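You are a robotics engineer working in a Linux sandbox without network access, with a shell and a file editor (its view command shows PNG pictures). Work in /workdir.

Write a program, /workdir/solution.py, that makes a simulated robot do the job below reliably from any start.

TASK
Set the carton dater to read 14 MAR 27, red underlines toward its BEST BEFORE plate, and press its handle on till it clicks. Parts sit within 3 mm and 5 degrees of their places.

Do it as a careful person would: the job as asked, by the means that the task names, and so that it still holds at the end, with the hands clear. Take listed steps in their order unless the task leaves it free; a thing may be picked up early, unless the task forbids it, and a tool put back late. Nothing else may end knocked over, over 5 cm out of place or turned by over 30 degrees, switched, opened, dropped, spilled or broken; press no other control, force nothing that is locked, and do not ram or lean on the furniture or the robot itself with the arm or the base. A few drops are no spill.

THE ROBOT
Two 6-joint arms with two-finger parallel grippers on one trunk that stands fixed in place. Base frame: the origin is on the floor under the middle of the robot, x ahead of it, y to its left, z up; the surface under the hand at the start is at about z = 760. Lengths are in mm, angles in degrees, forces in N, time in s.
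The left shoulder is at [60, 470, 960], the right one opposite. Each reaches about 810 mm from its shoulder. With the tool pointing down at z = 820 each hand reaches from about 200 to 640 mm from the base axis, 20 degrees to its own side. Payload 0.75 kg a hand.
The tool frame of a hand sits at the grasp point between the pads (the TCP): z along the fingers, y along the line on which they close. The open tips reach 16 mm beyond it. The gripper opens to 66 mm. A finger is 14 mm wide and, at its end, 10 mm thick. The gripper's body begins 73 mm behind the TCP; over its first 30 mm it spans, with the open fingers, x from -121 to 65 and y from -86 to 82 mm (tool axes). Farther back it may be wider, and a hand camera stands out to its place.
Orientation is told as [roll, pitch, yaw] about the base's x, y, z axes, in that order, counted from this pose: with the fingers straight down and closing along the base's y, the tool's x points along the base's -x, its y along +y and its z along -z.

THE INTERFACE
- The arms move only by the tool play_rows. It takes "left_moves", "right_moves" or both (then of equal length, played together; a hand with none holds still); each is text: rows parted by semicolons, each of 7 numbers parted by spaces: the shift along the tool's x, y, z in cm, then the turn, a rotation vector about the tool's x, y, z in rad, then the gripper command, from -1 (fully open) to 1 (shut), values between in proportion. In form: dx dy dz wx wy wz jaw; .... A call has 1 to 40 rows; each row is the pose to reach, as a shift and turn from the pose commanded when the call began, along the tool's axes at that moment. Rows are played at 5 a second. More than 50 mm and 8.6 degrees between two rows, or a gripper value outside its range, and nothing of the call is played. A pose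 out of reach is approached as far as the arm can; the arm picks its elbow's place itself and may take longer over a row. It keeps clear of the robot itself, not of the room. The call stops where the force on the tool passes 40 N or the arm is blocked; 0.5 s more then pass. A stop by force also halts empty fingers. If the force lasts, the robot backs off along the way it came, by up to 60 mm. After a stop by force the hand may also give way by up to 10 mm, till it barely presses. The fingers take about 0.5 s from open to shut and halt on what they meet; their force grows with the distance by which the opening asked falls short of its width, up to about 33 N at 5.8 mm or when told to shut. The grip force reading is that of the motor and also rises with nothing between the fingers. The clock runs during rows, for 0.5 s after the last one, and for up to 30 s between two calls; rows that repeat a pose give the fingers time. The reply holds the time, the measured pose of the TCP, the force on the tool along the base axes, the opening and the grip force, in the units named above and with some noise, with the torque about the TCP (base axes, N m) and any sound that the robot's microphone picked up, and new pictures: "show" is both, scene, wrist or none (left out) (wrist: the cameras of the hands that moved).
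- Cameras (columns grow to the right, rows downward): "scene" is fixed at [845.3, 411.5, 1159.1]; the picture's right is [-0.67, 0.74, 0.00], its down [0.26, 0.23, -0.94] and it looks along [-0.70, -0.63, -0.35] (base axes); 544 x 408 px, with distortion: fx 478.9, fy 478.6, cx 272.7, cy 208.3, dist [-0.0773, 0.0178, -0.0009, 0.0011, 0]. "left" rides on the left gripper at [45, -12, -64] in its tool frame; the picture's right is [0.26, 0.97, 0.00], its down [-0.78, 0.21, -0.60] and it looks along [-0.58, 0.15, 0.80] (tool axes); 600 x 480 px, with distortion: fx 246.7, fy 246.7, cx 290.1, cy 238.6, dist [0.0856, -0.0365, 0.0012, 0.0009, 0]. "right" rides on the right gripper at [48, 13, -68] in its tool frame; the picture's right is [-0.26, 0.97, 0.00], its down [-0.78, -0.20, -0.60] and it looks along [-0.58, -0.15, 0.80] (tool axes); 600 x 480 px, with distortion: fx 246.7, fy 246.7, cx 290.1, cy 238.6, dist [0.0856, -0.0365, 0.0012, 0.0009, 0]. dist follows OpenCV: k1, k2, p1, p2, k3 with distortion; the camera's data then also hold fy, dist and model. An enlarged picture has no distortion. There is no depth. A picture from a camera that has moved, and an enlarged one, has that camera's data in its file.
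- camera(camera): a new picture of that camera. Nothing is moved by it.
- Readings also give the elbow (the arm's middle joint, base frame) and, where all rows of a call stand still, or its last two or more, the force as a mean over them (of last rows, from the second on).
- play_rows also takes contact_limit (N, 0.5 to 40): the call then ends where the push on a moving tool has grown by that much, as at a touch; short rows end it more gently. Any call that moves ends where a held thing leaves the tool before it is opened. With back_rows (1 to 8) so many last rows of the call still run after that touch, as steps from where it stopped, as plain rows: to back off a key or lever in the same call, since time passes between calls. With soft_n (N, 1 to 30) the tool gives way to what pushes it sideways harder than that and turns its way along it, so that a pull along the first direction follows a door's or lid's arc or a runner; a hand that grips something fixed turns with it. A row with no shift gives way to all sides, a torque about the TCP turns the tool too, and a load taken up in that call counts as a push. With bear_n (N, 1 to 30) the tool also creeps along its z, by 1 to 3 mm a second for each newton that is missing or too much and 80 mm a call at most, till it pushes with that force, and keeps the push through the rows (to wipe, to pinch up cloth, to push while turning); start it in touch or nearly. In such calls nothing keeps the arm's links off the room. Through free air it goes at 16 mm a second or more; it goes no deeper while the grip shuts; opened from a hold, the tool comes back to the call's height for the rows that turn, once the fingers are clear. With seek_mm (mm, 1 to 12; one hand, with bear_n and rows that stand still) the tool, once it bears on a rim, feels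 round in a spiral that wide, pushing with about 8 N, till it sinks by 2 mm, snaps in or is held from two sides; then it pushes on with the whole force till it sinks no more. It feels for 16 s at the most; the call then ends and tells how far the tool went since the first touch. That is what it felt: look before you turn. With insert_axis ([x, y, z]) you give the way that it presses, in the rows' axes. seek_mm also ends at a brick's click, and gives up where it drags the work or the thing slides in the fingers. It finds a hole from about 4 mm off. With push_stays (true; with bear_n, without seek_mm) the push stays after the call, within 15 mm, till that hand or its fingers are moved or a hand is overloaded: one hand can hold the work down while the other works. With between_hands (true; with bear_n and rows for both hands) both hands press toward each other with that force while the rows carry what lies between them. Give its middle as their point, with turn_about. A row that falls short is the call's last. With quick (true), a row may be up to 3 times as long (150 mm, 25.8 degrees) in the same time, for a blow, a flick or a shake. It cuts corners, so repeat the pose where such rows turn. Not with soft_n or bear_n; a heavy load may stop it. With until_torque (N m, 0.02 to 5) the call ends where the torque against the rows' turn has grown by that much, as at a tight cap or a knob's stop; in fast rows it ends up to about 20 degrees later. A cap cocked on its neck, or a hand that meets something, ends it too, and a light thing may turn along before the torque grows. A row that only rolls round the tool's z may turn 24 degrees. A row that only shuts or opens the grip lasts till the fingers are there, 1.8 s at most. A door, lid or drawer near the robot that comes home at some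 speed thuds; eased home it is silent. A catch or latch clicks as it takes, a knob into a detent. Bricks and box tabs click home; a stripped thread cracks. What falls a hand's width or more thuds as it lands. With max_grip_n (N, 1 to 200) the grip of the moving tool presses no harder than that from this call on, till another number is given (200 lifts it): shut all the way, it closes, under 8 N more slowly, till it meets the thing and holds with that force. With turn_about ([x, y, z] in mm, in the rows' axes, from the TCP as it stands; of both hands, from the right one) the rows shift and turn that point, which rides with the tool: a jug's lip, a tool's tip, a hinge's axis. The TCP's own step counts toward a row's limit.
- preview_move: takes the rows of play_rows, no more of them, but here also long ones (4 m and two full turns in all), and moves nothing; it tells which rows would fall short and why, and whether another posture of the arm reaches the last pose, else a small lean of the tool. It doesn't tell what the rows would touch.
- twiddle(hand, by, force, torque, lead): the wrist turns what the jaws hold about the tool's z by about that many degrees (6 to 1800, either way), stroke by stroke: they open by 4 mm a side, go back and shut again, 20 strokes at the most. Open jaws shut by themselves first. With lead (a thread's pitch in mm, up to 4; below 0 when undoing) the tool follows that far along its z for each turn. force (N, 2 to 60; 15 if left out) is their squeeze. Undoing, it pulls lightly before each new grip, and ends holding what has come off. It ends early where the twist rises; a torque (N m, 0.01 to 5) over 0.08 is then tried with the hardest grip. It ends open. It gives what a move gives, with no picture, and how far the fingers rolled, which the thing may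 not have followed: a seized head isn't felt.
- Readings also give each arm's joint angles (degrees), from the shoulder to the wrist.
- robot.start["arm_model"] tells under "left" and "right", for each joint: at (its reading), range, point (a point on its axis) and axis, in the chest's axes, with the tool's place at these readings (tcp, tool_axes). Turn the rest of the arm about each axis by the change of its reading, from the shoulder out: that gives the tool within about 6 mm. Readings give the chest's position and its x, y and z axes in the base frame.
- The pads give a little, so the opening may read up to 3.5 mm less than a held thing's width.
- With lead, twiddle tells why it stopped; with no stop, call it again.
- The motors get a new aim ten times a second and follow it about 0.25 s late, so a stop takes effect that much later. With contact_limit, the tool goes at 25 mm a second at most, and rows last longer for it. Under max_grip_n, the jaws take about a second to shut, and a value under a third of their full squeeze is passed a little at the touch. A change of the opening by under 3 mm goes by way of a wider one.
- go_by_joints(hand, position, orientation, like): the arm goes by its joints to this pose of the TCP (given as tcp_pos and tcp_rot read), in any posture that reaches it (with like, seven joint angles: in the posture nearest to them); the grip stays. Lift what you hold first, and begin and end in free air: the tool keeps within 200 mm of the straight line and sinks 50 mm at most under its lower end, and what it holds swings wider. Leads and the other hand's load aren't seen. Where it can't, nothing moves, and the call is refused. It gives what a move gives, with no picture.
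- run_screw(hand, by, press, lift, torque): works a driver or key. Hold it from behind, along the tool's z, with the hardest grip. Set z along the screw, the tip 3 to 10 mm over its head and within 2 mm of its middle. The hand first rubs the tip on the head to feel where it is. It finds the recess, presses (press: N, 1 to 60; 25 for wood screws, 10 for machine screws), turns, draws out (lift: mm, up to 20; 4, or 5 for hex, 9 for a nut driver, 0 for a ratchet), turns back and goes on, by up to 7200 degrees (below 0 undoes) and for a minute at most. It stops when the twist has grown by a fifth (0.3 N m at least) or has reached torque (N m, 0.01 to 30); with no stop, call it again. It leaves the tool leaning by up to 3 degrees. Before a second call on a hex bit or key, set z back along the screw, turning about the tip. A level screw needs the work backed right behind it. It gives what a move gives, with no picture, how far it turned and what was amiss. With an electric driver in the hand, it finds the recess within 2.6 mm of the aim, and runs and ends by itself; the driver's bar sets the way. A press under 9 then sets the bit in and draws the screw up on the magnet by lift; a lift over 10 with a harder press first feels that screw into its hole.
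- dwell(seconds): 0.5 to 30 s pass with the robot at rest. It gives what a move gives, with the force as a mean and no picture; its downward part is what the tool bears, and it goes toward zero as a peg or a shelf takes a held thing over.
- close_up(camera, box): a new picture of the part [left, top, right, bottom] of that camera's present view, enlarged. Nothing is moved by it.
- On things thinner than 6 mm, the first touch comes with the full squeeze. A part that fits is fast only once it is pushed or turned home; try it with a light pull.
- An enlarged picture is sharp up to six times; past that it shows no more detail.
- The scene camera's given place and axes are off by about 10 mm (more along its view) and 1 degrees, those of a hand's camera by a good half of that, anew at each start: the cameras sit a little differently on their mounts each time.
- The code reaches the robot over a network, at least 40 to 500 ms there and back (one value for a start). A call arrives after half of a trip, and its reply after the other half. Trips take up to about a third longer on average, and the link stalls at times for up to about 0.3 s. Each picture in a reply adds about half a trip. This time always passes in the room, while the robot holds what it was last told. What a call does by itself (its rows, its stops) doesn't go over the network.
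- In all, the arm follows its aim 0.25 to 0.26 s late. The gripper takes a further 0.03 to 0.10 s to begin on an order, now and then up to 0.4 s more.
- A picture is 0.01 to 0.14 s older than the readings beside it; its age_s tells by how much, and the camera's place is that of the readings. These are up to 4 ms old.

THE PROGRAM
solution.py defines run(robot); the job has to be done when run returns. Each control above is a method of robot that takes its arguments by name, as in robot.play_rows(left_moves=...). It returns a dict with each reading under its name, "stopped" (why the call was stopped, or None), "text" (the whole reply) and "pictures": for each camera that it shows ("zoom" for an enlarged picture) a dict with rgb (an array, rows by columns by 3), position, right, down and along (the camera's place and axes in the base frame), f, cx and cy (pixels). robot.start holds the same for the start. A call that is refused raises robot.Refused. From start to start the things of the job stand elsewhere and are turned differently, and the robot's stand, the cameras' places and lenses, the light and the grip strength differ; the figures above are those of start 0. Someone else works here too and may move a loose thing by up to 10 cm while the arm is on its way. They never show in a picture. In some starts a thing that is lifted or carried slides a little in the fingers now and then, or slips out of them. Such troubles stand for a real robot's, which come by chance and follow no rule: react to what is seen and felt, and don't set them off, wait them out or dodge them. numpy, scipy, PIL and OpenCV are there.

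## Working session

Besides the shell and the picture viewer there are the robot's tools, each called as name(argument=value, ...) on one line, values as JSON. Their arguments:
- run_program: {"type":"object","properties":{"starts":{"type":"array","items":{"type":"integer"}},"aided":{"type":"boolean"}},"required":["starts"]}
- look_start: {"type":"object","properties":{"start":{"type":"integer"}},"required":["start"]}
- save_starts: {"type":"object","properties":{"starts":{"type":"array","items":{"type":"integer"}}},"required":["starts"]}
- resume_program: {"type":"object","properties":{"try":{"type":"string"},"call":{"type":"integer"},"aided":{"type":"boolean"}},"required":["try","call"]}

Start 0 reads:
clock: 0.0
left_tcp_pos: [285.4, 51.6, 1056.0]
left_tcp_rot: [0.6, 0.3, -0.1]
left_wrist_force: [1.4, 0.1, 0.7]
left_torque: [0.04, 0.0, -0.02]
left_grip_width: 65.9
left_grip_force: 0.1
left_joint angles: [61.7, 25.3, 0.0, 55.1, 0.0, 100.3, 61.6]
left_elbow: [145.7, 311.0, 1206.5]
right_tcp_pos: [402.1, -313.2, 1054.8]
right_tcp_rot: [-0.1, 0.7, 0.0]
right_wrist_force: [-0.1, -0.1, -0.9]
right_torque: [0.03, -0.03, 0.01]
right_grip_width: 65.9
right_grip_force: 0.1
right_joint angles: [24.5, 3.7, 0.0, 86.5, 0.2, 90.5, 24.4]
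right_elbow: [134.5, -436.4, 1254.6]
chest position: [-0.1, 0.0, 960.0]
chest axes: [[1.0, 0.0, 0.0], [0.0, 1.0, 0.0], [0.0, 0.0, 1.0]]
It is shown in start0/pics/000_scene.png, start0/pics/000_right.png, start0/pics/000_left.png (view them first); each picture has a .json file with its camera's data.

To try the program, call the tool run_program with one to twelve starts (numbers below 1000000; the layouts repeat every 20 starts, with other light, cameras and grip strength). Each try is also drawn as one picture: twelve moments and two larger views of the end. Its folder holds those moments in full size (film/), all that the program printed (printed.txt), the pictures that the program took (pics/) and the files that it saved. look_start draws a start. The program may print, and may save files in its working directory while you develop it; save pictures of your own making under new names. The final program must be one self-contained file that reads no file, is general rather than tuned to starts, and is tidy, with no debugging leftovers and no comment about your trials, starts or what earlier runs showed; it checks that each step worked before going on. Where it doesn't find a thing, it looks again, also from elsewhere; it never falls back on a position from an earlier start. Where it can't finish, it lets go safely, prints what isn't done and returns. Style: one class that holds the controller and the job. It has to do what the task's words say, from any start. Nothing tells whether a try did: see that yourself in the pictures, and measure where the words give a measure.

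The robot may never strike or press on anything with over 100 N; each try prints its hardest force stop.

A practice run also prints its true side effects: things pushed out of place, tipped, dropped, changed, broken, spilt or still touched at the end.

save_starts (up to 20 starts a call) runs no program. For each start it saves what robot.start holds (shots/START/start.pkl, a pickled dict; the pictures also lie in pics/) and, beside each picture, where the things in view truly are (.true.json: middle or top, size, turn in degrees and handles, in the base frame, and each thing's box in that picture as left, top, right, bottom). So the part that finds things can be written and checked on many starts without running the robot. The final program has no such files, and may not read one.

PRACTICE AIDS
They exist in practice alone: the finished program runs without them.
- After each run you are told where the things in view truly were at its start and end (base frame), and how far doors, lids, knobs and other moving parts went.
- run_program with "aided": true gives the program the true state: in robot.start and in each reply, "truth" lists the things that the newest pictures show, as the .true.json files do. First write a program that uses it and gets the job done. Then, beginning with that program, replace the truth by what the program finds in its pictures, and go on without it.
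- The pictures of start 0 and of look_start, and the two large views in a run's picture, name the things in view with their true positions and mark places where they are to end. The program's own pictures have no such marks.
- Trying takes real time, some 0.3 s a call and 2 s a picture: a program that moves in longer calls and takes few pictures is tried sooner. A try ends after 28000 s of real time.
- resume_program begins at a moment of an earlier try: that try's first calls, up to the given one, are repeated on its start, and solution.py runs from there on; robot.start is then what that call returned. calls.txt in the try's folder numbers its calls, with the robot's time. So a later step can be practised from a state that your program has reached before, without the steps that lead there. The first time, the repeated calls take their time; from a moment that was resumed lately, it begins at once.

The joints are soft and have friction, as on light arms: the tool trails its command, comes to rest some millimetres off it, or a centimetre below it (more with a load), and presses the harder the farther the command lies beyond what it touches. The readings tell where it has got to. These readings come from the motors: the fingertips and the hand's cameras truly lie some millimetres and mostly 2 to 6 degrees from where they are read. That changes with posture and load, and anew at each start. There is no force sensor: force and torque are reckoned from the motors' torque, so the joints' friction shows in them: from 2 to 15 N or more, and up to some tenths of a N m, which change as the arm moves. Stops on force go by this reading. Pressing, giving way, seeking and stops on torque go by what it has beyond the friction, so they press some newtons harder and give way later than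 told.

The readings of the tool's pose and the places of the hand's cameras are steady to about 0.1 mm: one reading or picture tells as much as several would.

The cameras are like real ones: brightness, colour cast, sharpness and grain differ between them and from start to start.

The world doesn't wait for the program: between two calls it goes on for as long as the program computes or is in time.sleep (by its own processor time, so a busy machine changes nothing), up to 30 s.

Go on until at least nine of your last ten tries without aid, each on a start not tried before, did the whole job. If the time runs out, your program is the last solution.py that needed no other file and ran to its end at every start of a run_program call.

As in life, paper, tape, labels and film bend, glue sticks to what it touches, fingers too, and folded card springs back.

```bash
cd /workdir; ls -laR . | head -50; cat start0/pics/*.json; nproc; free -g
```

```text
.:
total 16
drwxr-xr-x  4 agent agent 4096 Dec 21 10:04 .
drwxr-xr-x 22 root  root  4096 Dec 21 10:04 ..
drwxr-xr-x  2 agent agent 4096 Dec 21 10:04 pics
drwxr-xr-x  3 agent agent 4096 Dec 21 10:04 start0

./pics:
total 8
drwxr-xr-x 2 agent agent 4096 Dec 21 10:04 .
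drwxr-xr-x 4 agent agent 4096 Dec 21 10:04 ..

./start0:
total 12
drwxr-xr-x 3 agent agent 4096 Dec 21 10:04 .
drwxr-xr-x 4 agent agent 4096 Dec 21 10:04 ..
drwxr-xr-x 2 agent agent 4096 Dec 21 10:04 pics

./start0/pics:
total 1040
drwxr-xr-x 2 agent agent   4096 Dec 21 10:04 .
drwxr-xr-x 3 agent agent   4096 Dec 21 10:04 ..
-rw-r--r-- 1 agent agent    272 Jan  1  1970 000_left.json
-rw-r--r-- 1 agent agent 378800 Jan  1  1970 000_left.png
-rw-r--r-- 1 agent agent    276 Jan  1  1970 000_right.json
-rw-r--r-- 1 agent agent 342912 Jan  1  1970 000_right.png
-rw-r--r-- 1 agent agent    274 Jan  1  1970 000_scene.json
-rw-r--r-- 1 agent agent 317486 Jan  1  1970 000_scene.png
{"position": [241.2, 39.3, 1120.0], "right": [-0.2549, 0.9669, 0.0112], "down": [0.779, 0.1985, 0.5947], "along": [0.5728, 0.1603, -0.8039], "f": 246.7, "cx": 290.1, "cy": 238.6, "fy": 246.7, "dist": [0.0856, -0.0365, 0.0012, 0.0009, 0], "model": "radial", "age_s": 0.048}{"position": [354.8, -300.4, 1123.5], "right": [0.2556, 0.9667, -0.005], "down": [0.7826, -0.2039, 0.5882], "along": [0.5677, -0.1543, -0.8087], "f": 246.7, "cx": 290.1, "cy": 238.6, "fy": 246.7, "dist": [0.0856, -0.0365, 0.0012, 0.0009, 0], "model": "radial", "age_s": 0.038}{"position": [845.3, 411.5, 1159.1], "right": [-0.6686, 0.7437, 0.0], "down": [0.2603, 0.234, -0.9367], "along": [-0.6966, -0.6263, -0.3501], "f": 478.9, "cx": 272.7, "cy": 208.3, "fy": 478.6, "dist": [-0.0773, 0.0178, -0.0009, 0.0011, 0], "model": "radial", "age_s": 0.075}2
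               total        used        free      shared  buff/cache   available
Mem:               3           0           3           0           0           3
Swap:              0           0           0
```

View /workdir/start0/pics/000_scene.png

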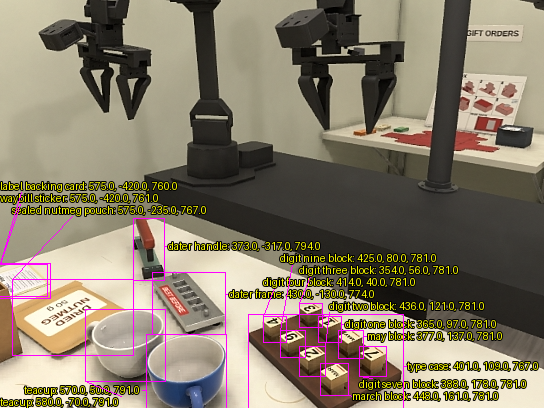

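View /workdir/start0/pics/000_right.png

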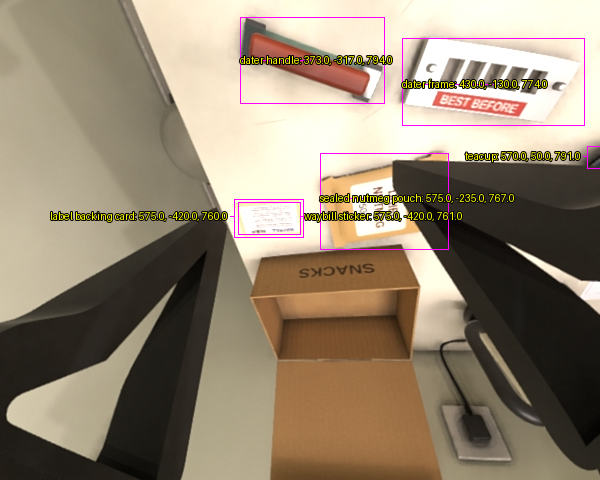

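View /workdir/start0/pics/000_left.png

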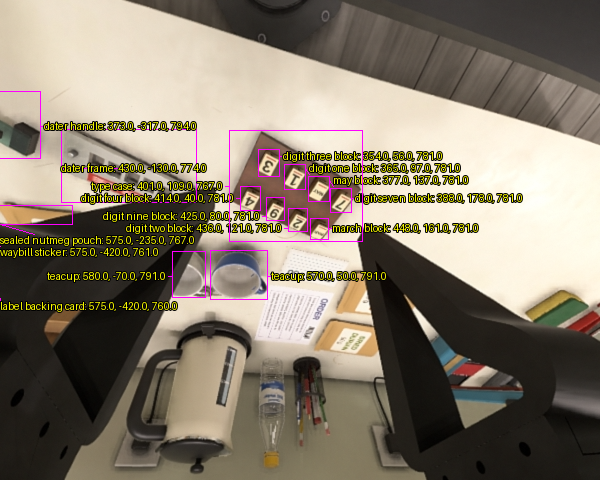

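save_starts(starts=[0,1,2,3,4,5,6,7,8,9,10,11,12,13,14,15,16,17,18,19])

```text
shots/0: start.pkl, pics/000_scene.true.json, pics/000_right.true.json, pics/000_left.true.json
shots/1: start.pkl, pics/000_scene.true.json, pics/000_right.true.json, pics/000_left.true.json
shots/2: start.pkl, pics/000_scene.true.json, pics/000_right.true.json, pics/000_left.true.json
shots/3: start.pkl, pics/000_scene.true.json, pics/000_right.true.json, pics/000_left.true.json
shots/4: start.pkl, pics/000_scene.true.json, pics/000_right.true.json, pics/000_left.true.json
start 5: the simulator could not run this start; take another
shots/6: start.pkl, pics/000_scene.true.json, pics/000_right.true.json, pics/000_left.true.json
shots/7: start.pkl, pics/000_scene.true.json, pics/000_right.true.json, pics/000_left.true.json
shots/8: start.pkl, pics/000_scene.true.json, pics/000_right.true.json, pics/000_left.true.json
shots/9: start.pkl, pics/000_scene.true.json, pics/000_right.true.json, pics/000_left.true.json
shots/10: start.pkl, pics/000_scene.true.json, pics/000_right.true.json, pics/000_left.true.json
shots/11: start.pkl, pics/000_scene.true.json, pics/000_right.true.json, pics/000_left.true.json
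shots/12: start.pkl, pics/000_scene.true.json, pics/000_right.true.json, pics/000_left.true.json
shots/13: start.pkl, pics/000_scene.true.json, pics/000_right.true.json, pics/000_left.true.json
shots/14: start.pkl, pics/000_scene.true.json, pics/000_right.true.json, pics/000_left.true.json
shots/15: start.pkl, pics/000_scene.true.json, pics/000_right.true.json, pics/000_left.true.json
shots/16: start.pkl, pics/000_scene.true.json, pics/000_right.true.json, pics/000_left.true.json
shots/17: start.pkl, pics/000_scene.true.json, pics/000_right.true.json, pics/000_left.true.json
shots/18: start.pkl, pics/000_scene.true.json, pics/000_right.true.json, pics/000_left.true.json
shots/19: start.pkl, pics/000_scene.true.json, pics/000_right.true.json, pics/000_left.true.json
```

look_start(start=1)

```text
clock: 0.0
left_tcp_pos: [340.4, 97.6, 982.0]
left_tcp_rot: [0.7, 0.4, 0.0]
left_wrist_force: [0.6, 0.0, 0.2]
left_torque: [-0.03, 0.03, 0.01]
left_grip_width: 66.3
left_grip_force: 0.1
left_joint angles: [53.1, 22.7, 0.0, 73.4, 0.0, 84.7, 53.0]
left_elbow: [162.3, 334.5, 1215.1]
right_tcp_pos: [459.3, -360.4, 1031.9]
right_tcp_rot: [-0.2, 0.6, 0.1]
right_wrist_force: [0.5, -0.7, -0.7]
right_torque: [-0.01, 0.03, -0.01]
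right_grip_width: 66.1
right_grip_force: 0.0
right_joint angles: [15.4, 11.2, 0.0, 81.0, 0.0, 88.5, 15.2]
right_elbow: [171.6, -439.3, 1244.2]
chest position: [0.2, 0.0, 960.1]
chest axes: [[1.0, -0.0002, 0.0], [0.0002, 1.0, 0.0], [0.0, 0.0, 1.0]]
pictures: runs/002_start1/pics/000_scene.png, runs/002_start1/pics/000_right.png, runs/002_start1/pics/000_left.png
```

```bash
cd /workdir; ls shots/0 shots/0/pics; cat shots/0/pics/000_scene.true.json; echo; cat shots/0/pics/000_right.true.json; echo; python3 -c "
import pickle
s=pickle.load(open('shots/0/start.pkl','rb'))
for k,v in s.items():
    if k=='pictures':
        for c,p in v.items(): print(c,{kk:(vv if kk!='rgb' else vv.shape) for kk,vv in p.items()})
    else: print(k,v)
"; python3 -c "import cv2,scipy,numpy,PIL,sys;print(cv2.__version__,scipy.__version__,numpy.__version__,PIL.__version__,sys.version)"; pip list 2>/dev/null
```

```text
shots/0:
pics
start.pkl

shots/0/pics:
000_left.json
000_left.png
000_left.true.json
000_right.json
000_right.png
000_right.true.json
000_scene.json
000_scene.png
000_scene.true.json
{"time_s": 0.0, "things": [{"name": "dater frame", "centre": [430.0, -130.0, 774.0], "size": [160.0, 60.0, 28.0], "yaw": 72.0, "tilt": 0, "foot_top_z": [760.0, 788.0], "box": [152, 272, 225, 334]}, {"name": "digit seven block", "centre": [388.0, 178.0, 781.0], "size": [20.0, 26.0, 31.0], "yaw": -106.0, "tilt": 0, "foot_top_z": [766.0, 797.0], "box": [359, 346, 386, 376]}, {"name": "digit one block", "centre": [365.0, 97.0, 781.0], "size": [20.0, 26.0, 31.0], "yaw": -106.0, "tilt": 0, "foot_top_z": [766.0, 797.0], "box": [318, 316, 341, 342]}, {"name": "march block", "centre": [448.0, 161.0, 781.0], "size": [20.0, 26.0, 31.0], "yaw": -106.0, "tilt": 0, "foot_top_z": [766.0, 797.0], "box": [320, 363, 348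, 395]}, {"name": "digit two block", "centre": [436.0, 121.0, 781.0], "size": [20.0, 26.0, 31.0], "yaw": -106.0, "tilt": 0, "foot_top_z": [766.0, 797.0], "box": [299, 346, 325, 376]}, {"name": "digit four block", "centre": [414.0, 40.0, 781.0], "size": [20.0, 26.0, 31.0], "yaw": -106.0, "tilt": 0, "foot_top_z": [766.0, 797.0], "box": [263, 316, 286, 342]}, {"name": "dater handle", "centre": [373.0, -317.0, 794.0], "size": [156.0, 36.0, 68.0], "yaw": -117.0, "tilt": 0, "foot_top_z": [760.0, 827.0], "box": [133, 218, 164, 280]}, {"name": "digit three block", "centre": [354.0, 56.0, 781.0], "size": [20.0, 26.0, 31.0], "yaw": -106.0, "tilt": 0, "foot_top_z": [766.0, 797.0], "box": [299, 303, 322, 327]}, {"name": "may block", "centre": [377.0, 137.0, 781.0], "size": [20.0, 26.0, 31.0], "yaw": -106.0, "tilt": 0, "foot_top_z": [766.0, 797.0], "box": [338, 330, 363, 358]}, {"name": "digit nine block", "centre": [425.0, 80.0, 781.0], "size": [20.0, 26.0, 31.0], "yaw": -106.0, "tilt": 0, "foot_top_z": [766.0, 797.0], "box": [280, 330, 305, 357]}, {"name": "type case", "centre": [401.0, 109.0, 767.0], "size": [176.0, 116.0, 14.0], "yaw": -106.0, "tilt": 0, "foot_top_z": [760.0, 774.0], "box": [248, 314, 403, 418]}, {"name": "sealed nutmeg pouch", "centre": [575.0, -235.0, 767.0], "corners": [[645.0, -314.0, 771.0], [633.0, -147.0, 771.0], [505.0, -156.0, 772.0], [517.0, -323.0, 771.0]], "top_z": 775.0, "box": [12, 279, 133, 355]}, {"name": "waybill sticker", "centre": [575.0, -420.0, 761.0], "size": [100.0, 60.0, 1.0], "yaw": -94.0, "tilt": 0, "foot_top_z": [761.0, 762.0], "box": [-7, 264, 47, 296]}, {"name": "label backing card", "centre": [575.0, -420.0, 760.0], "size": [110.0, 70.0, 1.0], "yaw": -94.0, "tilt": 0, "foot_top_z": [760.0, 761.0], "box": [-8, 263, 50, 298]}, {"name":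 "teacup", "centre": [570.0, 50.0, 791.0], "size": [112.0, 86.0, 62.0], "yaw": 60.0, "tilt": 0, "foot_top_z": [760.0, 822.0], "handles": [[596.0, 95.0, 800.0]], "box": [146, 334, 226, 420]}, {"name": "teacup", "centre": [580.0, -70.0, 791.0], "size": [112.0, 86.0, 62.0], "yaw": -70.0, "tilt": 0, "foot_top_z": [760.0, 822.0], "handles": [[598.0, -119.0, 800.0]], "box": [85, 309, 165, 381]}]}
{"time_s": 0.0, "things": [{"name": "dater frame", "centre": [430.0, -130.0, 774.0], "size": [160.0, 60.0, 28.0], "yaw": 72.0, "tilt": 0, "foot_top_z": [760.0, 788.0], "box": [402, 38, 584, 125]}, {"name": "digit seven block", "centre": [388.0, 178.0, 781.0], "size": [20.0, 26.0, 31.0], "yaw": -106.0, "tilt": 0, "foot_top_z": [766.0, 797.0]}, {"name": "digit one block", "centre": [365.0, 97.0, 781.0], "size": [20.0, 26.0, 31.0], "yaw": -106.0, "tilt": 0, "foot_top_z": [766.0, 797.0]}, {"name": "march block", "centre": [448.0, 161.0, 781.0], "size": [20.0, 26.0, 31.0], "yaw": -106.0, "tilt": 0, "foot_top_z": [766.0, 797.0]}, {"name": "digit two block", "centre": [436.0, 121.0, 781.0], "size": [20.0, 26.0, 31.0], "yaw": -106.0, "tilt": 0, "foot_top_z": [766.0, 797.0]}, {"name": "digit four block", "centre": [414.0, 40.0, 781.0], "size": [20.0, 26.0, 31.0], "yaw": -106.0, "tilt": 0, "foot_top_z": [766.0, 797.0]}, {"name": "dater handle", "centre": [373.0, -317.0, 794.0], "size": [156.0, 36.0, 68.0], "yaw": -117.0, "tilt": 0, "foot_top_z": [760.0, 827.0], "box": [240, 17, 384, 103]}, {"name": "digit three block", "centre": [354.0, 56.0, 781.0], "size": [20.0, 26.0, 31.0], "yaw": -106.0, "tilt": 0, "foot_top_z": [766.0, 797.0]}, {"name": "may block", "centre": [377.0, 137.0, 781.0], "size": [20.0, 26.0, 31.0], "yaw": -106.0, "tilt": 0, "foot_top_z": [766.0, 797.0]}, {"name": "digit nine block",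 "centre": [425.0, 80.0, 781.0], "size": [20.0, 26.0, 31.0], "yaw": -106.0, "tilt": 0, "foot_top_z": [766.0, 797.0]}, {"name": "type case", "centre": [401.0, 109.0, 767.0], "size": [176.0, 116.0, 14.0], "yaw": -106.0, "tilt": 0, "foot_top_z": [760.0, 774.0]}, {"name": "sealed nutmeg pouch", "centre": [575.0, -235.0, 767.0], "corners": [[645.0, -314.0, 771.0], [633.0, -147.0, 771.0], [505.0, -156.0, 772.0], [517.0, -323.0, 771.0]], "top_z": 775.0, "box": [320, 153, 448, 249]}, {"name": "waybill sticker", "centre": [575.0, -420.0, 761.0], "size": [100.0, 60.0, 1.0], "yaw": -94.0, "tilt": 0, "foot_top_z": [761.0, 762.0], "box": [238, 202, 300, 234]}, {"name": "label backing card", "centre": [575.0, -420.0, 760.0], "size": [110.0, 70.0, 1.0], "yaw": -94.0, "tilt": 0, "foot_top_z": [760.0, 761.0], "box": [234, 199, 303, 237]}, {"name": "teacup", "centre": [570.0, 50.0, 791.0], "size": [112.0, 86.0, 62.0], "yaw": 60.0, "tilt": 0, "foot_top_z": [760.0, 822.0], "handles": [[596.0, 95.0, 800.0]], "box": [587, 146, 628, 168]}, {"name": "teacup", "centre": [580.0, -70.0, 791.0], "size": [112.0, 86.0, 62.0], "yaw": -70.0, "tilt": 0, "foot_top_z": [760.0, 822.0], "handles": [[598.0, -119.0, 800.0]]}]}
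stopped None
text clock: 0.0
left_tcp_pos: [285.4, 51.6, 1056.0]
left_tcp_rot: [0.6, 0.3, -0.1]
left_wrist_force: [1.4, 0.1, 0.7]
left_torque: [0.04, 0.0, -0.02]
left_grip_width: 65.9
left_grip_force: 0.1
left_joint angles: [61.7, 25.3, 0.0, 55.1, 0.0, 100.3, 61.6]
left_elbow: [145.7, 311.0, 1206.5]
right_tcp_pos: [402.1, -313.2, 1054.8]
right_tcp_rot: [-0.1, 0.7, 0.0]
right_wrist_force: [-0.1, -0.1, -0.9]
right_torque: [0.03, -0.03, 0.01]
right_grip_width: 65.9
right_grip_force: 0.1
right_joint angles: [24.5, 3.7, 0.0, 86.5, 0.2, 90.5, 24.4]
right_elbow: [134.5, -436.4, 1254.6]
chest position: [-0.1, 0.0, 960.0]
chest axes: [[1.0, 0.0, 0.0], [0.0, 1.0, 0.0], [0.0, 0.0, 1.0]]
clock 0.0
left_tcp_pos [285.4, 51.6, 1056.0]
left_tcp_rot [0.6, 0.3, -0.1]
left_wrist_force [1.4, 0.1, 0.7]
left_torque [0.04, 0.0, -0.02]
left_grip_width 65.9
left_grip_force 0.1
left_joint angles [61.7, 25.3, 0.0, 55.1, 0.0, 100.3, 61.6]
left_elbow [145.7, 311.0, 1206.5]
right_tcp_pos [402.1, -313.2, 1054.8]
right_tcp_rot [-0.1, 0.7, 0.0]
right_wrist_force [-0.1, -0.1, -0.9]
right_torque [0.03, -0.03, 0.01]
right_grip_width 65.9
right_grip_force 0.1
right_joint angles [24.5, 3.7, 0.0, 86.5, 0.2, 90.5, 24.4]
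right_elbow [134.5, -436.4, 1254.6]
chest position [-0.1, 0.0, 960.0]
chest axes [[1.0, 0.0, 0.0], [0.0, 1.0, 0.0], [0.0, 0.0, 1.0]]
scene {'position': array([ 845.3,  411.5, 1159.1]), 'right': array([-0.6686,  0.7437,  0.    ]), 'down': array([ 0.2603,  0.234 , -0.9367]), 'along': array([-0.6966, -0.6263, -0.3501]), 'f': 478.9, 'cx': 272.7, 'cy': 208.3, 'fy': 478.6, 'dist': array([-0.0773,  0.0178, -0.0009,  0.0011,  0.    ]), 'model': 'radial', 'age_s': 0.075, 'rgb': (408, 544, 3)}
right {'position': array([ 354.8, -300.4, 1123.5]), 'right': array([ 0.2556,  0.9667, -0.005 ]), 'down': array([ 0.7826, -0.2039,  0.5882]), 'along': array([ 0.5677, -0.1543, -0.8087]), 'f': 246.7, 'cx': 290.1, 'cy': 238.6, 'fy': 246.7, 'dist': array([ 0.0856, -0.0365,  0.0012,  0.0009,  0.    ]), 'model': 'radial', 'age_s': 0.038, 'rgb': (480, 600, 3)}
left {'position': array([ 241.2,   39.3, 1120. ]), 'right': array([-0.2549,  0.9669,  0.0112]), 'down': array([0.779 , 0.1985, 0.5947]), 'along': array([ 0.5728,  0.1603, -0.8039]), 'f': 246.7, 'cx': 290.1, 'cy': 238.6, 'fy': 246.7, 'dist': array([ 0.0856, -0.0365,  0.0012,  0.0009,  0.    ]), 'model': 'radial', 'age_s': 0.048, 'rgb': (480, 600, 3)}
arm_model {'left': {'at': [61.68, 25.29, 0.0, 55.15, 0.04, 100.28, 61.57], 'range': [[-175.0, 175.0], [-104.0, 70.0], [0.0, 0.0], [2.0, 178.0], [-175.0, 175.0], [-105.0, 126.0], [-175.0, 175.0]], 'point': [[60.0, 470.0, -48.1], [60.0, 470.0, 0.0], [60.0, 470.0, 0.0], [146.3, 309.8, 245.8], [239.9, 136.2, 279.1], [286.7, 49.4, 295.7], [286.0, 50.5, 190.9]], 'axis': [[0.0, 0.0, -1.0], [0.8803, 0.4744, 0.0], [0.0, 0.0, 0.0], [0.8803, 0.4744, 0.0], [-0.4678, 0.8681, -0.1662], [0.8804, 0.4743, -0.0007], [0.0065, -0.0106, 0.9999]], 'slides': [False, False, False, False, False, False, False], 'tcp': [285.5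, 51.5, 95.9], 'tool_axes': [[-1.0, 0.0011, 0.0057], [0.0012, 0.9999, 0.0106], [-0.0057, 0.0106, -0.9999]]}, 'right': {'at': [24.52, 3.7, 0.0, 86.52, 0.2, 90.49, 24.45], 'range': [[-175.0, 175.0], [-104.0, 70.0], [0.0, 0.0], [2.0, 178.0], [-175.0, 175.0], [-105.0, 126.0], [-175.0, 175.0]], 'point': [[60.0, -470.0, -48.0], [60.0, -470.0, 0.0], [60.0, -470.0, 0.0], [131.7, -437.3, 295.5], [313.7, -354.3, 294.7], [404.6, -312.8, 294.3], [403.3, -313.0, 189.6]], 'axis': [[0.0, 0.0, 1.0], [-0.4151, 0.9098, 0.0], [0.0, 0.0, 0.0], [-0.4151, 0.9098, 0.0], [0.9098, 0.415, -0.0039], [-0.415, 0.9098, 0.0036], [-0.0128, -0.0019, -0.9999]], 'slides': [False, False, False, False, False, False, False], 'tcp': [402.2, -313.2, 94.6], 'tool_axes': [[-0.9999, -0.0005, 0.012], [-0.0006, 1.0, -0.0019], [-0.012, -0.0019, -0.9999]]}}
4.12.0 1.16.1 2.3.5 12.3.0 3.13.15 (main, Aug  5 2026, 12:25:43) [GCC 15.3.0]
```

View /workdir/runs/002_start1/pics/000_scene.png

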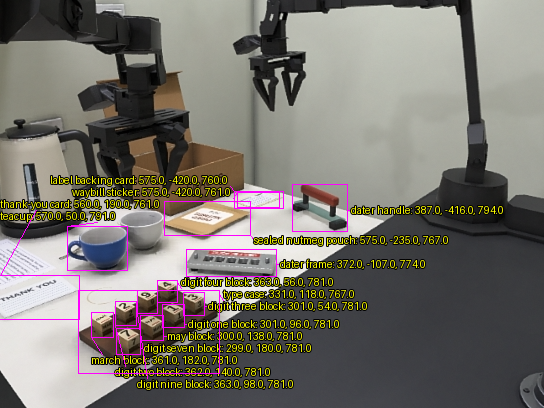

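```bash
cd /workdir; mkdir -p dev; cat > dev/mont.py <<'E'
import pickle,json,glob,os,numpy as np,cv2
S=sorted(int(os.path.basename(d)) for d in glob.glob('shots/*'))
ims={c:[] for c in('scene','left','right')}
for i in S:
    s=pickle.load(open(f'shots/{i}/start.pkl','rb'))
    T={}
    for c in ims:
        for t in json.load(open(f'shots/{i}/pics/000_{c}.true.json'))['things']: T[t['name']]=t
        im=s['pictures'][c]['rgb'][...,::-1].copy(); cv2.putText(im,str(i),(5,25),0,1,(0,255,0),2); ims[c].append(im)
    print(i,'L',s['left_tcp_pos'],'R',s['right_tcp_pos'],'cam',s['pictures']['scene']['position'], s['chest position'], s['pictures']['left']['f'],s['pictures']['scene']['f'])
    for n in('dater frame','dater handle','type case'):
        t=T.get(n); print('   ',n,t and (t['centre'],t['yaw'],t['size']))
    c=T['type case'];a=np.radians(c['yaw']);R=np.array([[np.cos(a),np.sin(a)],[-np.sin(a),np.cos(a)]])
    print('   ',[(n.replace(' block','').replace('digit ',''),tuple(int(v) for v in np.round(R@(np.array(t['centre'][:2])-c['centre'][:2]))),int((t['yaw']-c['yaw'])%360)) for n,t in sorted(T.items()) if 'block' in n])
    print('   ',[(n,t['centre'][:2]) for n,t in T.items() if 'block' not in n and 'dater' not in n and 'case' not in n])
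for c,l in ims.items():
    while len(l)%4: l.append(np.zeros_like(l[0]))
    M=np.vstack([np.hstack(l[k:k+4]) for k in range(0,len(l),4)])
    cv2.imwrite(f'dev/m_{c}.png',M)
E
python3 dev/mont.py
```

```text
0 L [285.4, 51.6, 1056.0] R [402.1, -313.2, 1054.8] cam [ 845.3  411.5 1159.1] [-0.1, 0.0, 960.0] 246.7 478.9
    dater frame ([430.0, -130.0, 774.0], 72.0, [160.0, 60.0, 28.0])
    dater handle ([373.0, -317.0, 794.0], -117.0, [156.0, 36.0, 68.0])
    type case ([401.0, 109.0, 767.0], -106.0, [176.0, 116.0, 14.0])
    [('four', (63, 32), 0), ('nine', (21, 31), 0), ('one', (21, -31), 0), ('seven', (-63, -32), 0), ('three', (64, -31), 0), ('two', (-21, 30), 0), ('march', (-63, 31), 0), ('may', (-20, -31), 0)]
    [('sealed nutmeg pouch', [575.0, -235.0]), ('waybill sticker', [575.0, -420.0]), ('label backing card', [575.0, -420.0]), ('teacup', [580.0, -70.0])]
1 L [340.4, 97.6, 982.0] R [459.3, -360.4, 1031.9] cam [-218.   507.1 1210.7] [0.2, 0.0, 960.1] 246.7 510.6
    dater frame ([372.0, -107.0, 774.0], 32.0, [160.0, 60.0, 28.0])
    dater handle ([387.0, -416.0, 794.0], -16.0, [156.0, 36.0, 68.0])
    type case ([331.0, 118.0, 767.0], -89.0, [176.0, 116.0, 14.0])
    [('four', (63, 31), 0), ('nine', (21, 32), 0), ('one', (21, -30), 0), ('seven', (-63, -31), 0), ('three', (63, -31), 0), ('two', (-21, 31), 0), ('march', (-63, 31), 0), ('may', (-21, -31), 0)]
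    [('waybill sticker', [575.0, -420.0]), ('label backing card', [575.0, -420.0]), ('teacup', [570.0, 50.0]), ('sealed nutmeg pouch', [575.0, -235.0]), ('thank-you card', [560.0, 190.0])]
2 L [276.8, 87.6, 1067.9] R [310.3, -170.5, 1051.5] cam [ 553.7  693.6 1236.6] [-0.2, 0.2, 960.1] 246.7 451.7
    dater frame ([457.0, -97.0, 774.0], -141.0, [160.0, 60.0, 28.0])
    dater handle ([425.0, -224.0, 794.0], 166.0, [156.0, 36.0, 68.0])
    type case ([433.0, 197.0, 767.0], -77.0, [176.0, 116.0, 14.0])
    [('four', (63, 32), 0), ('nine', (21, 31), 0), ('one', (21, -30), 0), ('seven', (-63, -31), 0), ('three', (63, -30), 0), ('two', (-21, 32), 0), ('march', (-64, 31), 0), ('may', (-22, -31), 0)]
    [('sealed nutmeg pouch', [625.0, -85.0]), ('waybill sticker', [625.0, -270.0]), ('label backing card', [625.0, -270.0])]
3 L [379.3, 273.7, 1046.1] R [341.6, -92.1, 982.4] cam [-377.2  400.8 1229.8] [0.2, 0.0, 960.0] 246.7 485.3
    dater frame ([432.0, 41.0, 774.0], -77.0, [160.0, 60.0, 28.0])
    dater handle ([326.0, -152.0, 794.0], 73.0, [156.0, 36.0, 68.0])
    type case ([347.0, 264.0, 767.0], -117.0, [176.0, 116.0, 14.0])
    [('four', (63, 31), 0), ('nine', (21, 31), 0), ('one', (21, -31), 0), ('seven', (-63, -31), 0), ('three', (63, -32), 0), ('two', (-20, 31), 0), ('march', (-63, 31), 0), ('may', (-21, -31), 0)]
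    [('teacup', [580.0, 130.0]), ('sealed nutmeg pouch', [575.0, -35.0]), ('waybill sticker', [575.0, -220.0]), ('label backing card', [575.0, -220.0])]
4 L [329.5, 129.2, 1020.9] R [368.6, -198.2, 1022.0] cam [ 723.4  559.6 1231.8] [0.2, -0.1, 959.9] 246.7 489.4
    dater frame ([348.0, -55.0, 774.0], -110.0, [160.0, 60.0, 28.0])
    dater handle ([404.0, -321.0, 794.0], 30.0, [156.0, 36.0, 68.0])
    type case ([383.0, 151.0, 767.0], -71.0, [176.0, 116.0, 14.0])
    [('four', (63, 31), 0), ('nine', (21, 31), 0), ('one', (21, -32), 0), ('seven', (-64, -31), 0), ('three', (62, -31), 0), ('two', (-21, 31), 0), ('march', (-63, 31), 0), ('may', (-21, -31), 0)]
    [('teacup', [580.0, 30.0]), ('sealed nutmeg pouch', [575.0, -135.0]), ('waybill sticker', [575.0, -320.0]), ('label backing card', [575.0, -320.0])]
6 L [343.0, 87.5, 981.2] R [307.0, -176.7, 1109.2] cam [ 719.2  597.2 1148.3] [0.0, -0.1, 959.8] 246.7 508.4
    dater frame ([290.0, -188.0, 774.0], 85.0, [160.0, 60.0, 28.0])
    dater handle ([483.0, -224.0, 794.0], -87.0, [156.0, 36.0, 68.0])
    type case ([362.0, 134.0, 767.0], -71.0, [176.0, 116.0, 14.0])
    [('four', (63, 31), 0), ('nine', (21, 31), 0), ('one', (21, -31), 0), ('seven', (-64, -31), 0), ('three', (63, -31), 0), ('two', (-21, 32), 0), ('march', (-63, 31), 0), ('may', (-21, -31), 0)]
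    [('teacup', [570.0, 200.0]), ('sealed nutmeg pouch', [575.0, -85.0]), ('teaspoon', [660.0, 170.0]), ('thank-you card', [560.0, 340.0])]
7 L [332.2, 123.1, 1029.7] R [338.5, -102.8, 1021.2] cam [-667.   587.5 1220.5] [0.0, -0.2, 959.8] 246.7 510.6
    dater frame ([404.0, -82.0, 774.0], -102.0, [160.0, 60.0, 28.0])
    dater handle ([365.0, -258.0, 794.0], -119.0, [156.0, 36.0, 68.0])
    type case ([378.0, 221.0, 767.0], -81.0, [176.0, 116.0, 14.0])
    [('four', (64, 30), 0), ('nine', (21, 31), 0), ('one', (20, -31), 0), ('seven', (-64, -30), 0), ('three', (63, -31), 0), ('two', (-20, 32), 0), ('march', (-63, 31), 0), ('may', (-21, -31), 0)]
    [('teacup', [630.0, 80.0]), ('sealed nutmeg pouch', [625.0, -85.0]), ('waybill sticker', [625.0, -270.0]), ('label backing card', [625.0, -270.0])]
8 L [358.4, 215.8, 1064.9] R [344.4, -80.7, 1023.6] cam [ 487.9  810.4 1078.8] [-0.1, -0.1, 960.0] 246.7 510.6
    dater frame ([350.0, 25.0, 774.0], -76.0, [160.0, 60.0, 28.0])
    dater handle ([407.0, -161.0, 794.0], 60.0, [156.0, 36.0, 68.0])
    type case ([442.0, 260.0, 767.0], -87.0, [176.0, 116.0, 14.0])
    [('four', (64, 31), 0), ('nine', (22, 31), 0), ('one', (21, -31), 0), ('seven', (-63, -32), 0), ('three', (63, -31), 0), ('two', (-22, 8), 71), ('march', (-62, 30), 0), ('may', (-21, -31), 0)]
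    [('sealed nutmeg pouch', [625.0, -85.0]), ('teacup', [630.0, 80.0]), ('thank-you card', [610.0, 340.0]), ('waybill sticker', [625.0, -270.0])]
9 L [345.1, 77.4, 981.2] R [298.4, -190.3, 1108.4] cam [ 665.7 -718.2 1249.5] [0.1, 0.1, 960.1] 246.7 468.8
    dater frame ([322.0, -118.0, 774.0], 104.0, [160.0, 60.0, 28.0])
    dater handle ([436.0, -281.0, 794.0], -144.0, [156.0, 36.0, 68.0])
    type case ([387.0, 89.0, 767.0], -102.0, [176.0, 116.0, 14.0])
    [('four', (63, 32), 0), ('nine', (20, 31), 0), ('one', (21, -31), 0), ('seven', (-63, -32), 0), ('three', (63, -31), 0), ('two', (-22, 30), 0), ('march', (-64, 30), 0), ('may', (-21, -31), 0)]
    [('teacup', [580.0, -70.0]), ('thank-you card', [560.0, 190.0]), ('teaspoon', [660.0, 20.0]), ('sealed nutmeg pouch', [575.0, -235.0])]
10 L [314.4, 163.7, 1086.9] R [311.7, -168.2, 1049.2] cam [ 845.  -548.7 1132.8] [0.1, 0.2, 960.1] 246.7 498.0
    dater frame ([423.0, -90.0, 774.0], -78.0, [160.0, 60.0, 28.0])
    dater handle ([343.0, -272.0, 794.0], -29.0, [156.0, 36.0, 68.0])
    type case ([390.0, 213.0, 767.0], -59.0, [176.0, 116.0, 14.0])
    [('four', (64, 30), 0), ('nine', (22, 31), 0), ('one', (21, -31), 0), ('seven', (-62, -30), 0), ('three', (63, -31), 0), ('two', (-21, 31), 0), ('march', (-63, 32), 0), ('may', (-21, -31), 0)]
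    [('sealed nutmeg pouch', [575.0, -135.0]), ('teacup', [580.0, 30.0]), ('waybill sticker', [575.0, -320.0]), ('label backing card', [575.0, -320.0])]
11 L [279.7, 75.8, 1048.7] R [398.7, -246.0, 1041.5] cam [ 672.7  612.6 1098.6] [-0.2, 0.1, 959.9] 246.7 510.6
    dater frame ([331.0, -132.0, 774.0], 46.0, [160.0, 60.0, 28.0])
    dater handle ([459.0, -164.0, 794.0], -80.0, [156.0, 36.0, 68.0])
    type case ([379.0, 112.0, 767.0], -51.0, [176.0, 116.0, 14.0])
    [('four', (63, 31), 0), ('nine', (20, 31), 0), ('one', (21, -31), 0), ('seven', (-63, -31), 0), ('three', (63, -30), 0), ('two', (-21, 31), 0), ('march', (-64, 31), 0), ('may', (-21, -31), 0)]
    [('sealed nutmeg pouch', [575.0, -235.0]), ('teacup', [570.0, 50.0]), ('waybill sticker', [575.0, -420.0]), ('label backing card', [575.0, -420.0])]
12 L [296.4, 296.2, 1105.1] R [288.4, 20.2, 980.6] cam [1.1000e+00 7.8220e+02 1.1551e+03] [0.1, -0.2, 959.9] 246.7 510.6
    dater frame ([389.0, 163.0, 774.0], 1.0, [160.0, 60.0, 28.0])
    dater handle ([488.0, -81.0, 794.0], -157.0, [156.0, 36.0, 68.0])
    type case ([399.0, 346.0, 767.0], -65.0, [176.0, 116.0, 14.0])
    [('four', (63, 31), 0), ('nine', (21, 31), 0), ('one', (21, -31), 0), ('seven', (-63, -31), 0), ('three', (63, -30), 0), ('two', (-22, 6), 267), ('march', (-63, 30), 0), ('may', (-21, -31), 0)]
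    [('sealed nutmeg pouch', [625.0, 15.0]), ('teacup', [620.0, 300.0]), ('waybill sticker', [625.0, -170.0]), ('label backing card', [625.0, -170.0])]
13 L [337.1, 107.7, 1004.3] R [376.6, -181.3, 1008.0] cam [ 576.8  964.3 1401.2] [-0.2, 0.1, 960.0] 246.7 510.6
    dater frame ([448.0, -108.0, 774.0], 159.0, [160.0, 60.0, 28.0])
    dater handle ([452.0, -330.0, 794.0], -36.0, [156.0, 36.0, 68.0])
    type case ([414.0, 137.0, 767.0], -85.0, [176.0, 116.0, 14.0])
    [('four', (64, 31), 0), ('nine', (22, 30), 0), ('one', (21, -31), 0), ('seven', (-63, -31), 0), ('three', (63, -32), 0), ('two', (-20, 31), 0), ('march', (-71, 10), 87), ('may', (-21, -31), 0)]
    [('sealed nutmeg pouch', [625.0, -185.0]), ('teacup', [630.0, -20.0]), ('thank-you card', [610.0, 240.0]), ('waybill sticker', [625.0, -370.0])]
14 L [333.3, 119.7, 981.8] R [388.8, -153.3, 981.4] cam [-268.4  410.5 1258.3] [0.0, -0.1, 960.0] 246.7 510.6
    dater frame ([423.0, -51.0, 774.0], -66.0, [160.0, 60.0, 28.0])
    dater handle ([379.0, -222.0, 794.0], 166.0, [156.0, 36.0, 68.0])
    type case ([378.0, 172.0, 767.0], -85.0, [176.0, 116.0, 14.0])
    [('four', (64, 18), 325), ('nine', (22, 31), 0), ('one', (21, -31), 0), ('seven', (-63, -32), 0), ('three', (64, -31), 0), ('two', (-20, 31), 0), ('march', (-63, 31), 0), ('may', (-21, -31), 0)]
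    [('sealed nutmeg pouch', [575.0, -135.0]), ('teacup', [580.0, 30.0]), ('waybill sticker', [575.0, -320.0]), ('label backing card', [575.0, -320.0])]
15 L [334.9, 114.9, 1019.3] R [331.3, -124.4, 982.7] cam [ 538.3  684.6 1167. ] [0.2, -0.0, 960.1] 246.7 500.9
    dater frame ([428.0, -25.0, 774.0], -15.0, [160.0, 60.0, 28.0])
    dater handle ([367.0, -245.0, 794.0], -46.0, [156.0, 36.0, 68.0])
    type case ([436.0, 174.0, 767.0], -66.0, [176.0, 116.0, 14.0])
    [('four', (63, 30), 0), ('nine', (21, 30), 0), ('one', (21, -31), 0), ('seven', (-63, -31), 0), ('three', (63, -31), 0), ('two', (-22, 30), 0), ('march', (-63, 30), 0), ('may', (-21, -31), 0)]
    [('sealed nutmeg pouch', [625.0, -135.0]), ('teacup', [630.0, 30.0]), ('thank-you card', [610.0, 290.0]), ('waybill sticker', [625.0, -320.0])]
16 L [413.2, 296.4, 1059.3] R [282.2, -65.2, 1069.0] cam [ 477.3  842.8 1067.3] [0.1, -0.1, 960.0] 246.7 498.2
    dater frame ([459.0, 45.0, 774.0], 133.0, [160.0, 60.0, 28.0])
    dater handle ([479.0, -148.0, 794.0], -23.0, [156.0, 36.0, 68.0])
    type case ([368.0, 294.0, 767.0], -93.0, [176.0, 116.0, 14.0])
    [('four', (63, 31), 0), ('nine', (21, 31), 0), ('one', (22, -31), 0), ('seven', (-62, -31), 0), ('three', (64, -31), 0), ('two', (-21, 31), 0), ('march', (-63, 31), 0), ('may', (-20, -31), 0)]
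    [('teacup', [630.0, 180.0]), ('thank-you card', [610.0, 440.0]), ('teaspoon', [710.0, 270.0])]
17 L [349.9, 228.7, 1048.5] R [342.9, -87.4, 1031.4] cam [ 336.5  730.5 1251.2] [-0.0, 0.2, 960.1] 246.7 497.3
    dater frame ([327.0, -27.0, 774.0], -54.0, [160.0, 60.0, 28.0])
    dater handle ([337.0, -218.0, 794.0], -1.0, [156.0, 36.0, 68.0])
    type case ([412.0, 207.0, 767.0], -99.0, [176.0, 116.0, 14.0])
    [('four', (63, 30), 0), ('nine', (20, 31), 0), ('one', (20, -31), 0), ('seven', (-64, -31), 0), ('three', (63, -32), 0), ('two', (-21, 31), 0), ('march', (-64, 30), 0), ('may', (-21, -32), 0)]
    [('teacup', [580.0, 30.0]), ('sealed nutmeg pouch', [575.0, -135.0]), ('thank-you card', [560.0, 290.0]), ('waybill sticker', [575.0, -320.0])]
18 L [323.6, 144.4, 1058.5] R [326.5, -136.4, 1028.6] cam [ 823.3  511.7 1136.9] [-0.1, -0.2, 960.3] 246.7 510.6
    dater frame ([375.0, -170.0, 774.0], 73.0, [160.0, 60.0, 28.0])
    dater handle ([404.0, 0.0, 794.0], -176.0, [156.0, 36.0, 68.0])
    type case ([335.0, 174.0, 767.0], -107.0, [176.0, 116.0, 14.0])
    [('four', (62, 32), 0), ('nine', (21, 31), 0), ('one', (21, -31), 0), ('seven', (-62, -32), 0), ('three', (64, -31), 0), ('two', (-21, 31), 0), ('march', (-63, 30), 0), ('may', (-21, -31), 0)]
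    [('sealed nutmeg pouch', [575.0, -135.0]), ('teacup', [580.0, 30.0]), ('thank-you card', [560.0, 290.0]), ('waybill sticker', [575.0, -320.0])]
19 L [402.7, 269.5, 1021.9] R [348.1, -64.4, 1012.4] cam [-396.2  371.2 1265.8] [0.1, 0.3, 959.9] 246.7 479.4
    dater frame ([382.0, 8.0, 774.0], 137.0, [160.0, 60.0, 28.0])
    dater handle ([295.0, -178.0, 794.0], 65.0, [156.0, 36.0, 68.0])
    type case ([354.0, 251.0, 767.0], -103.0, [176.0, 116.0, 14.0])
    [('four', (64, 31), 0), ('nine', (21, 32), 0), ('one', (21, -30), 0), ('seven', (-63, -30), 0), ('three', (63, -30), 0), ('two', (-21, 31), 0), ('march', (-63, 32), 0), ('may', (-21, -30), 0)]
    [('teacup', [580.0, 130.0]), ('thank-you card', [560.0, 390.0]), ('sealed nutmeg pouch', [575.0, -35.0]), ('waybill sticker', [575.0, -220.0])]
```

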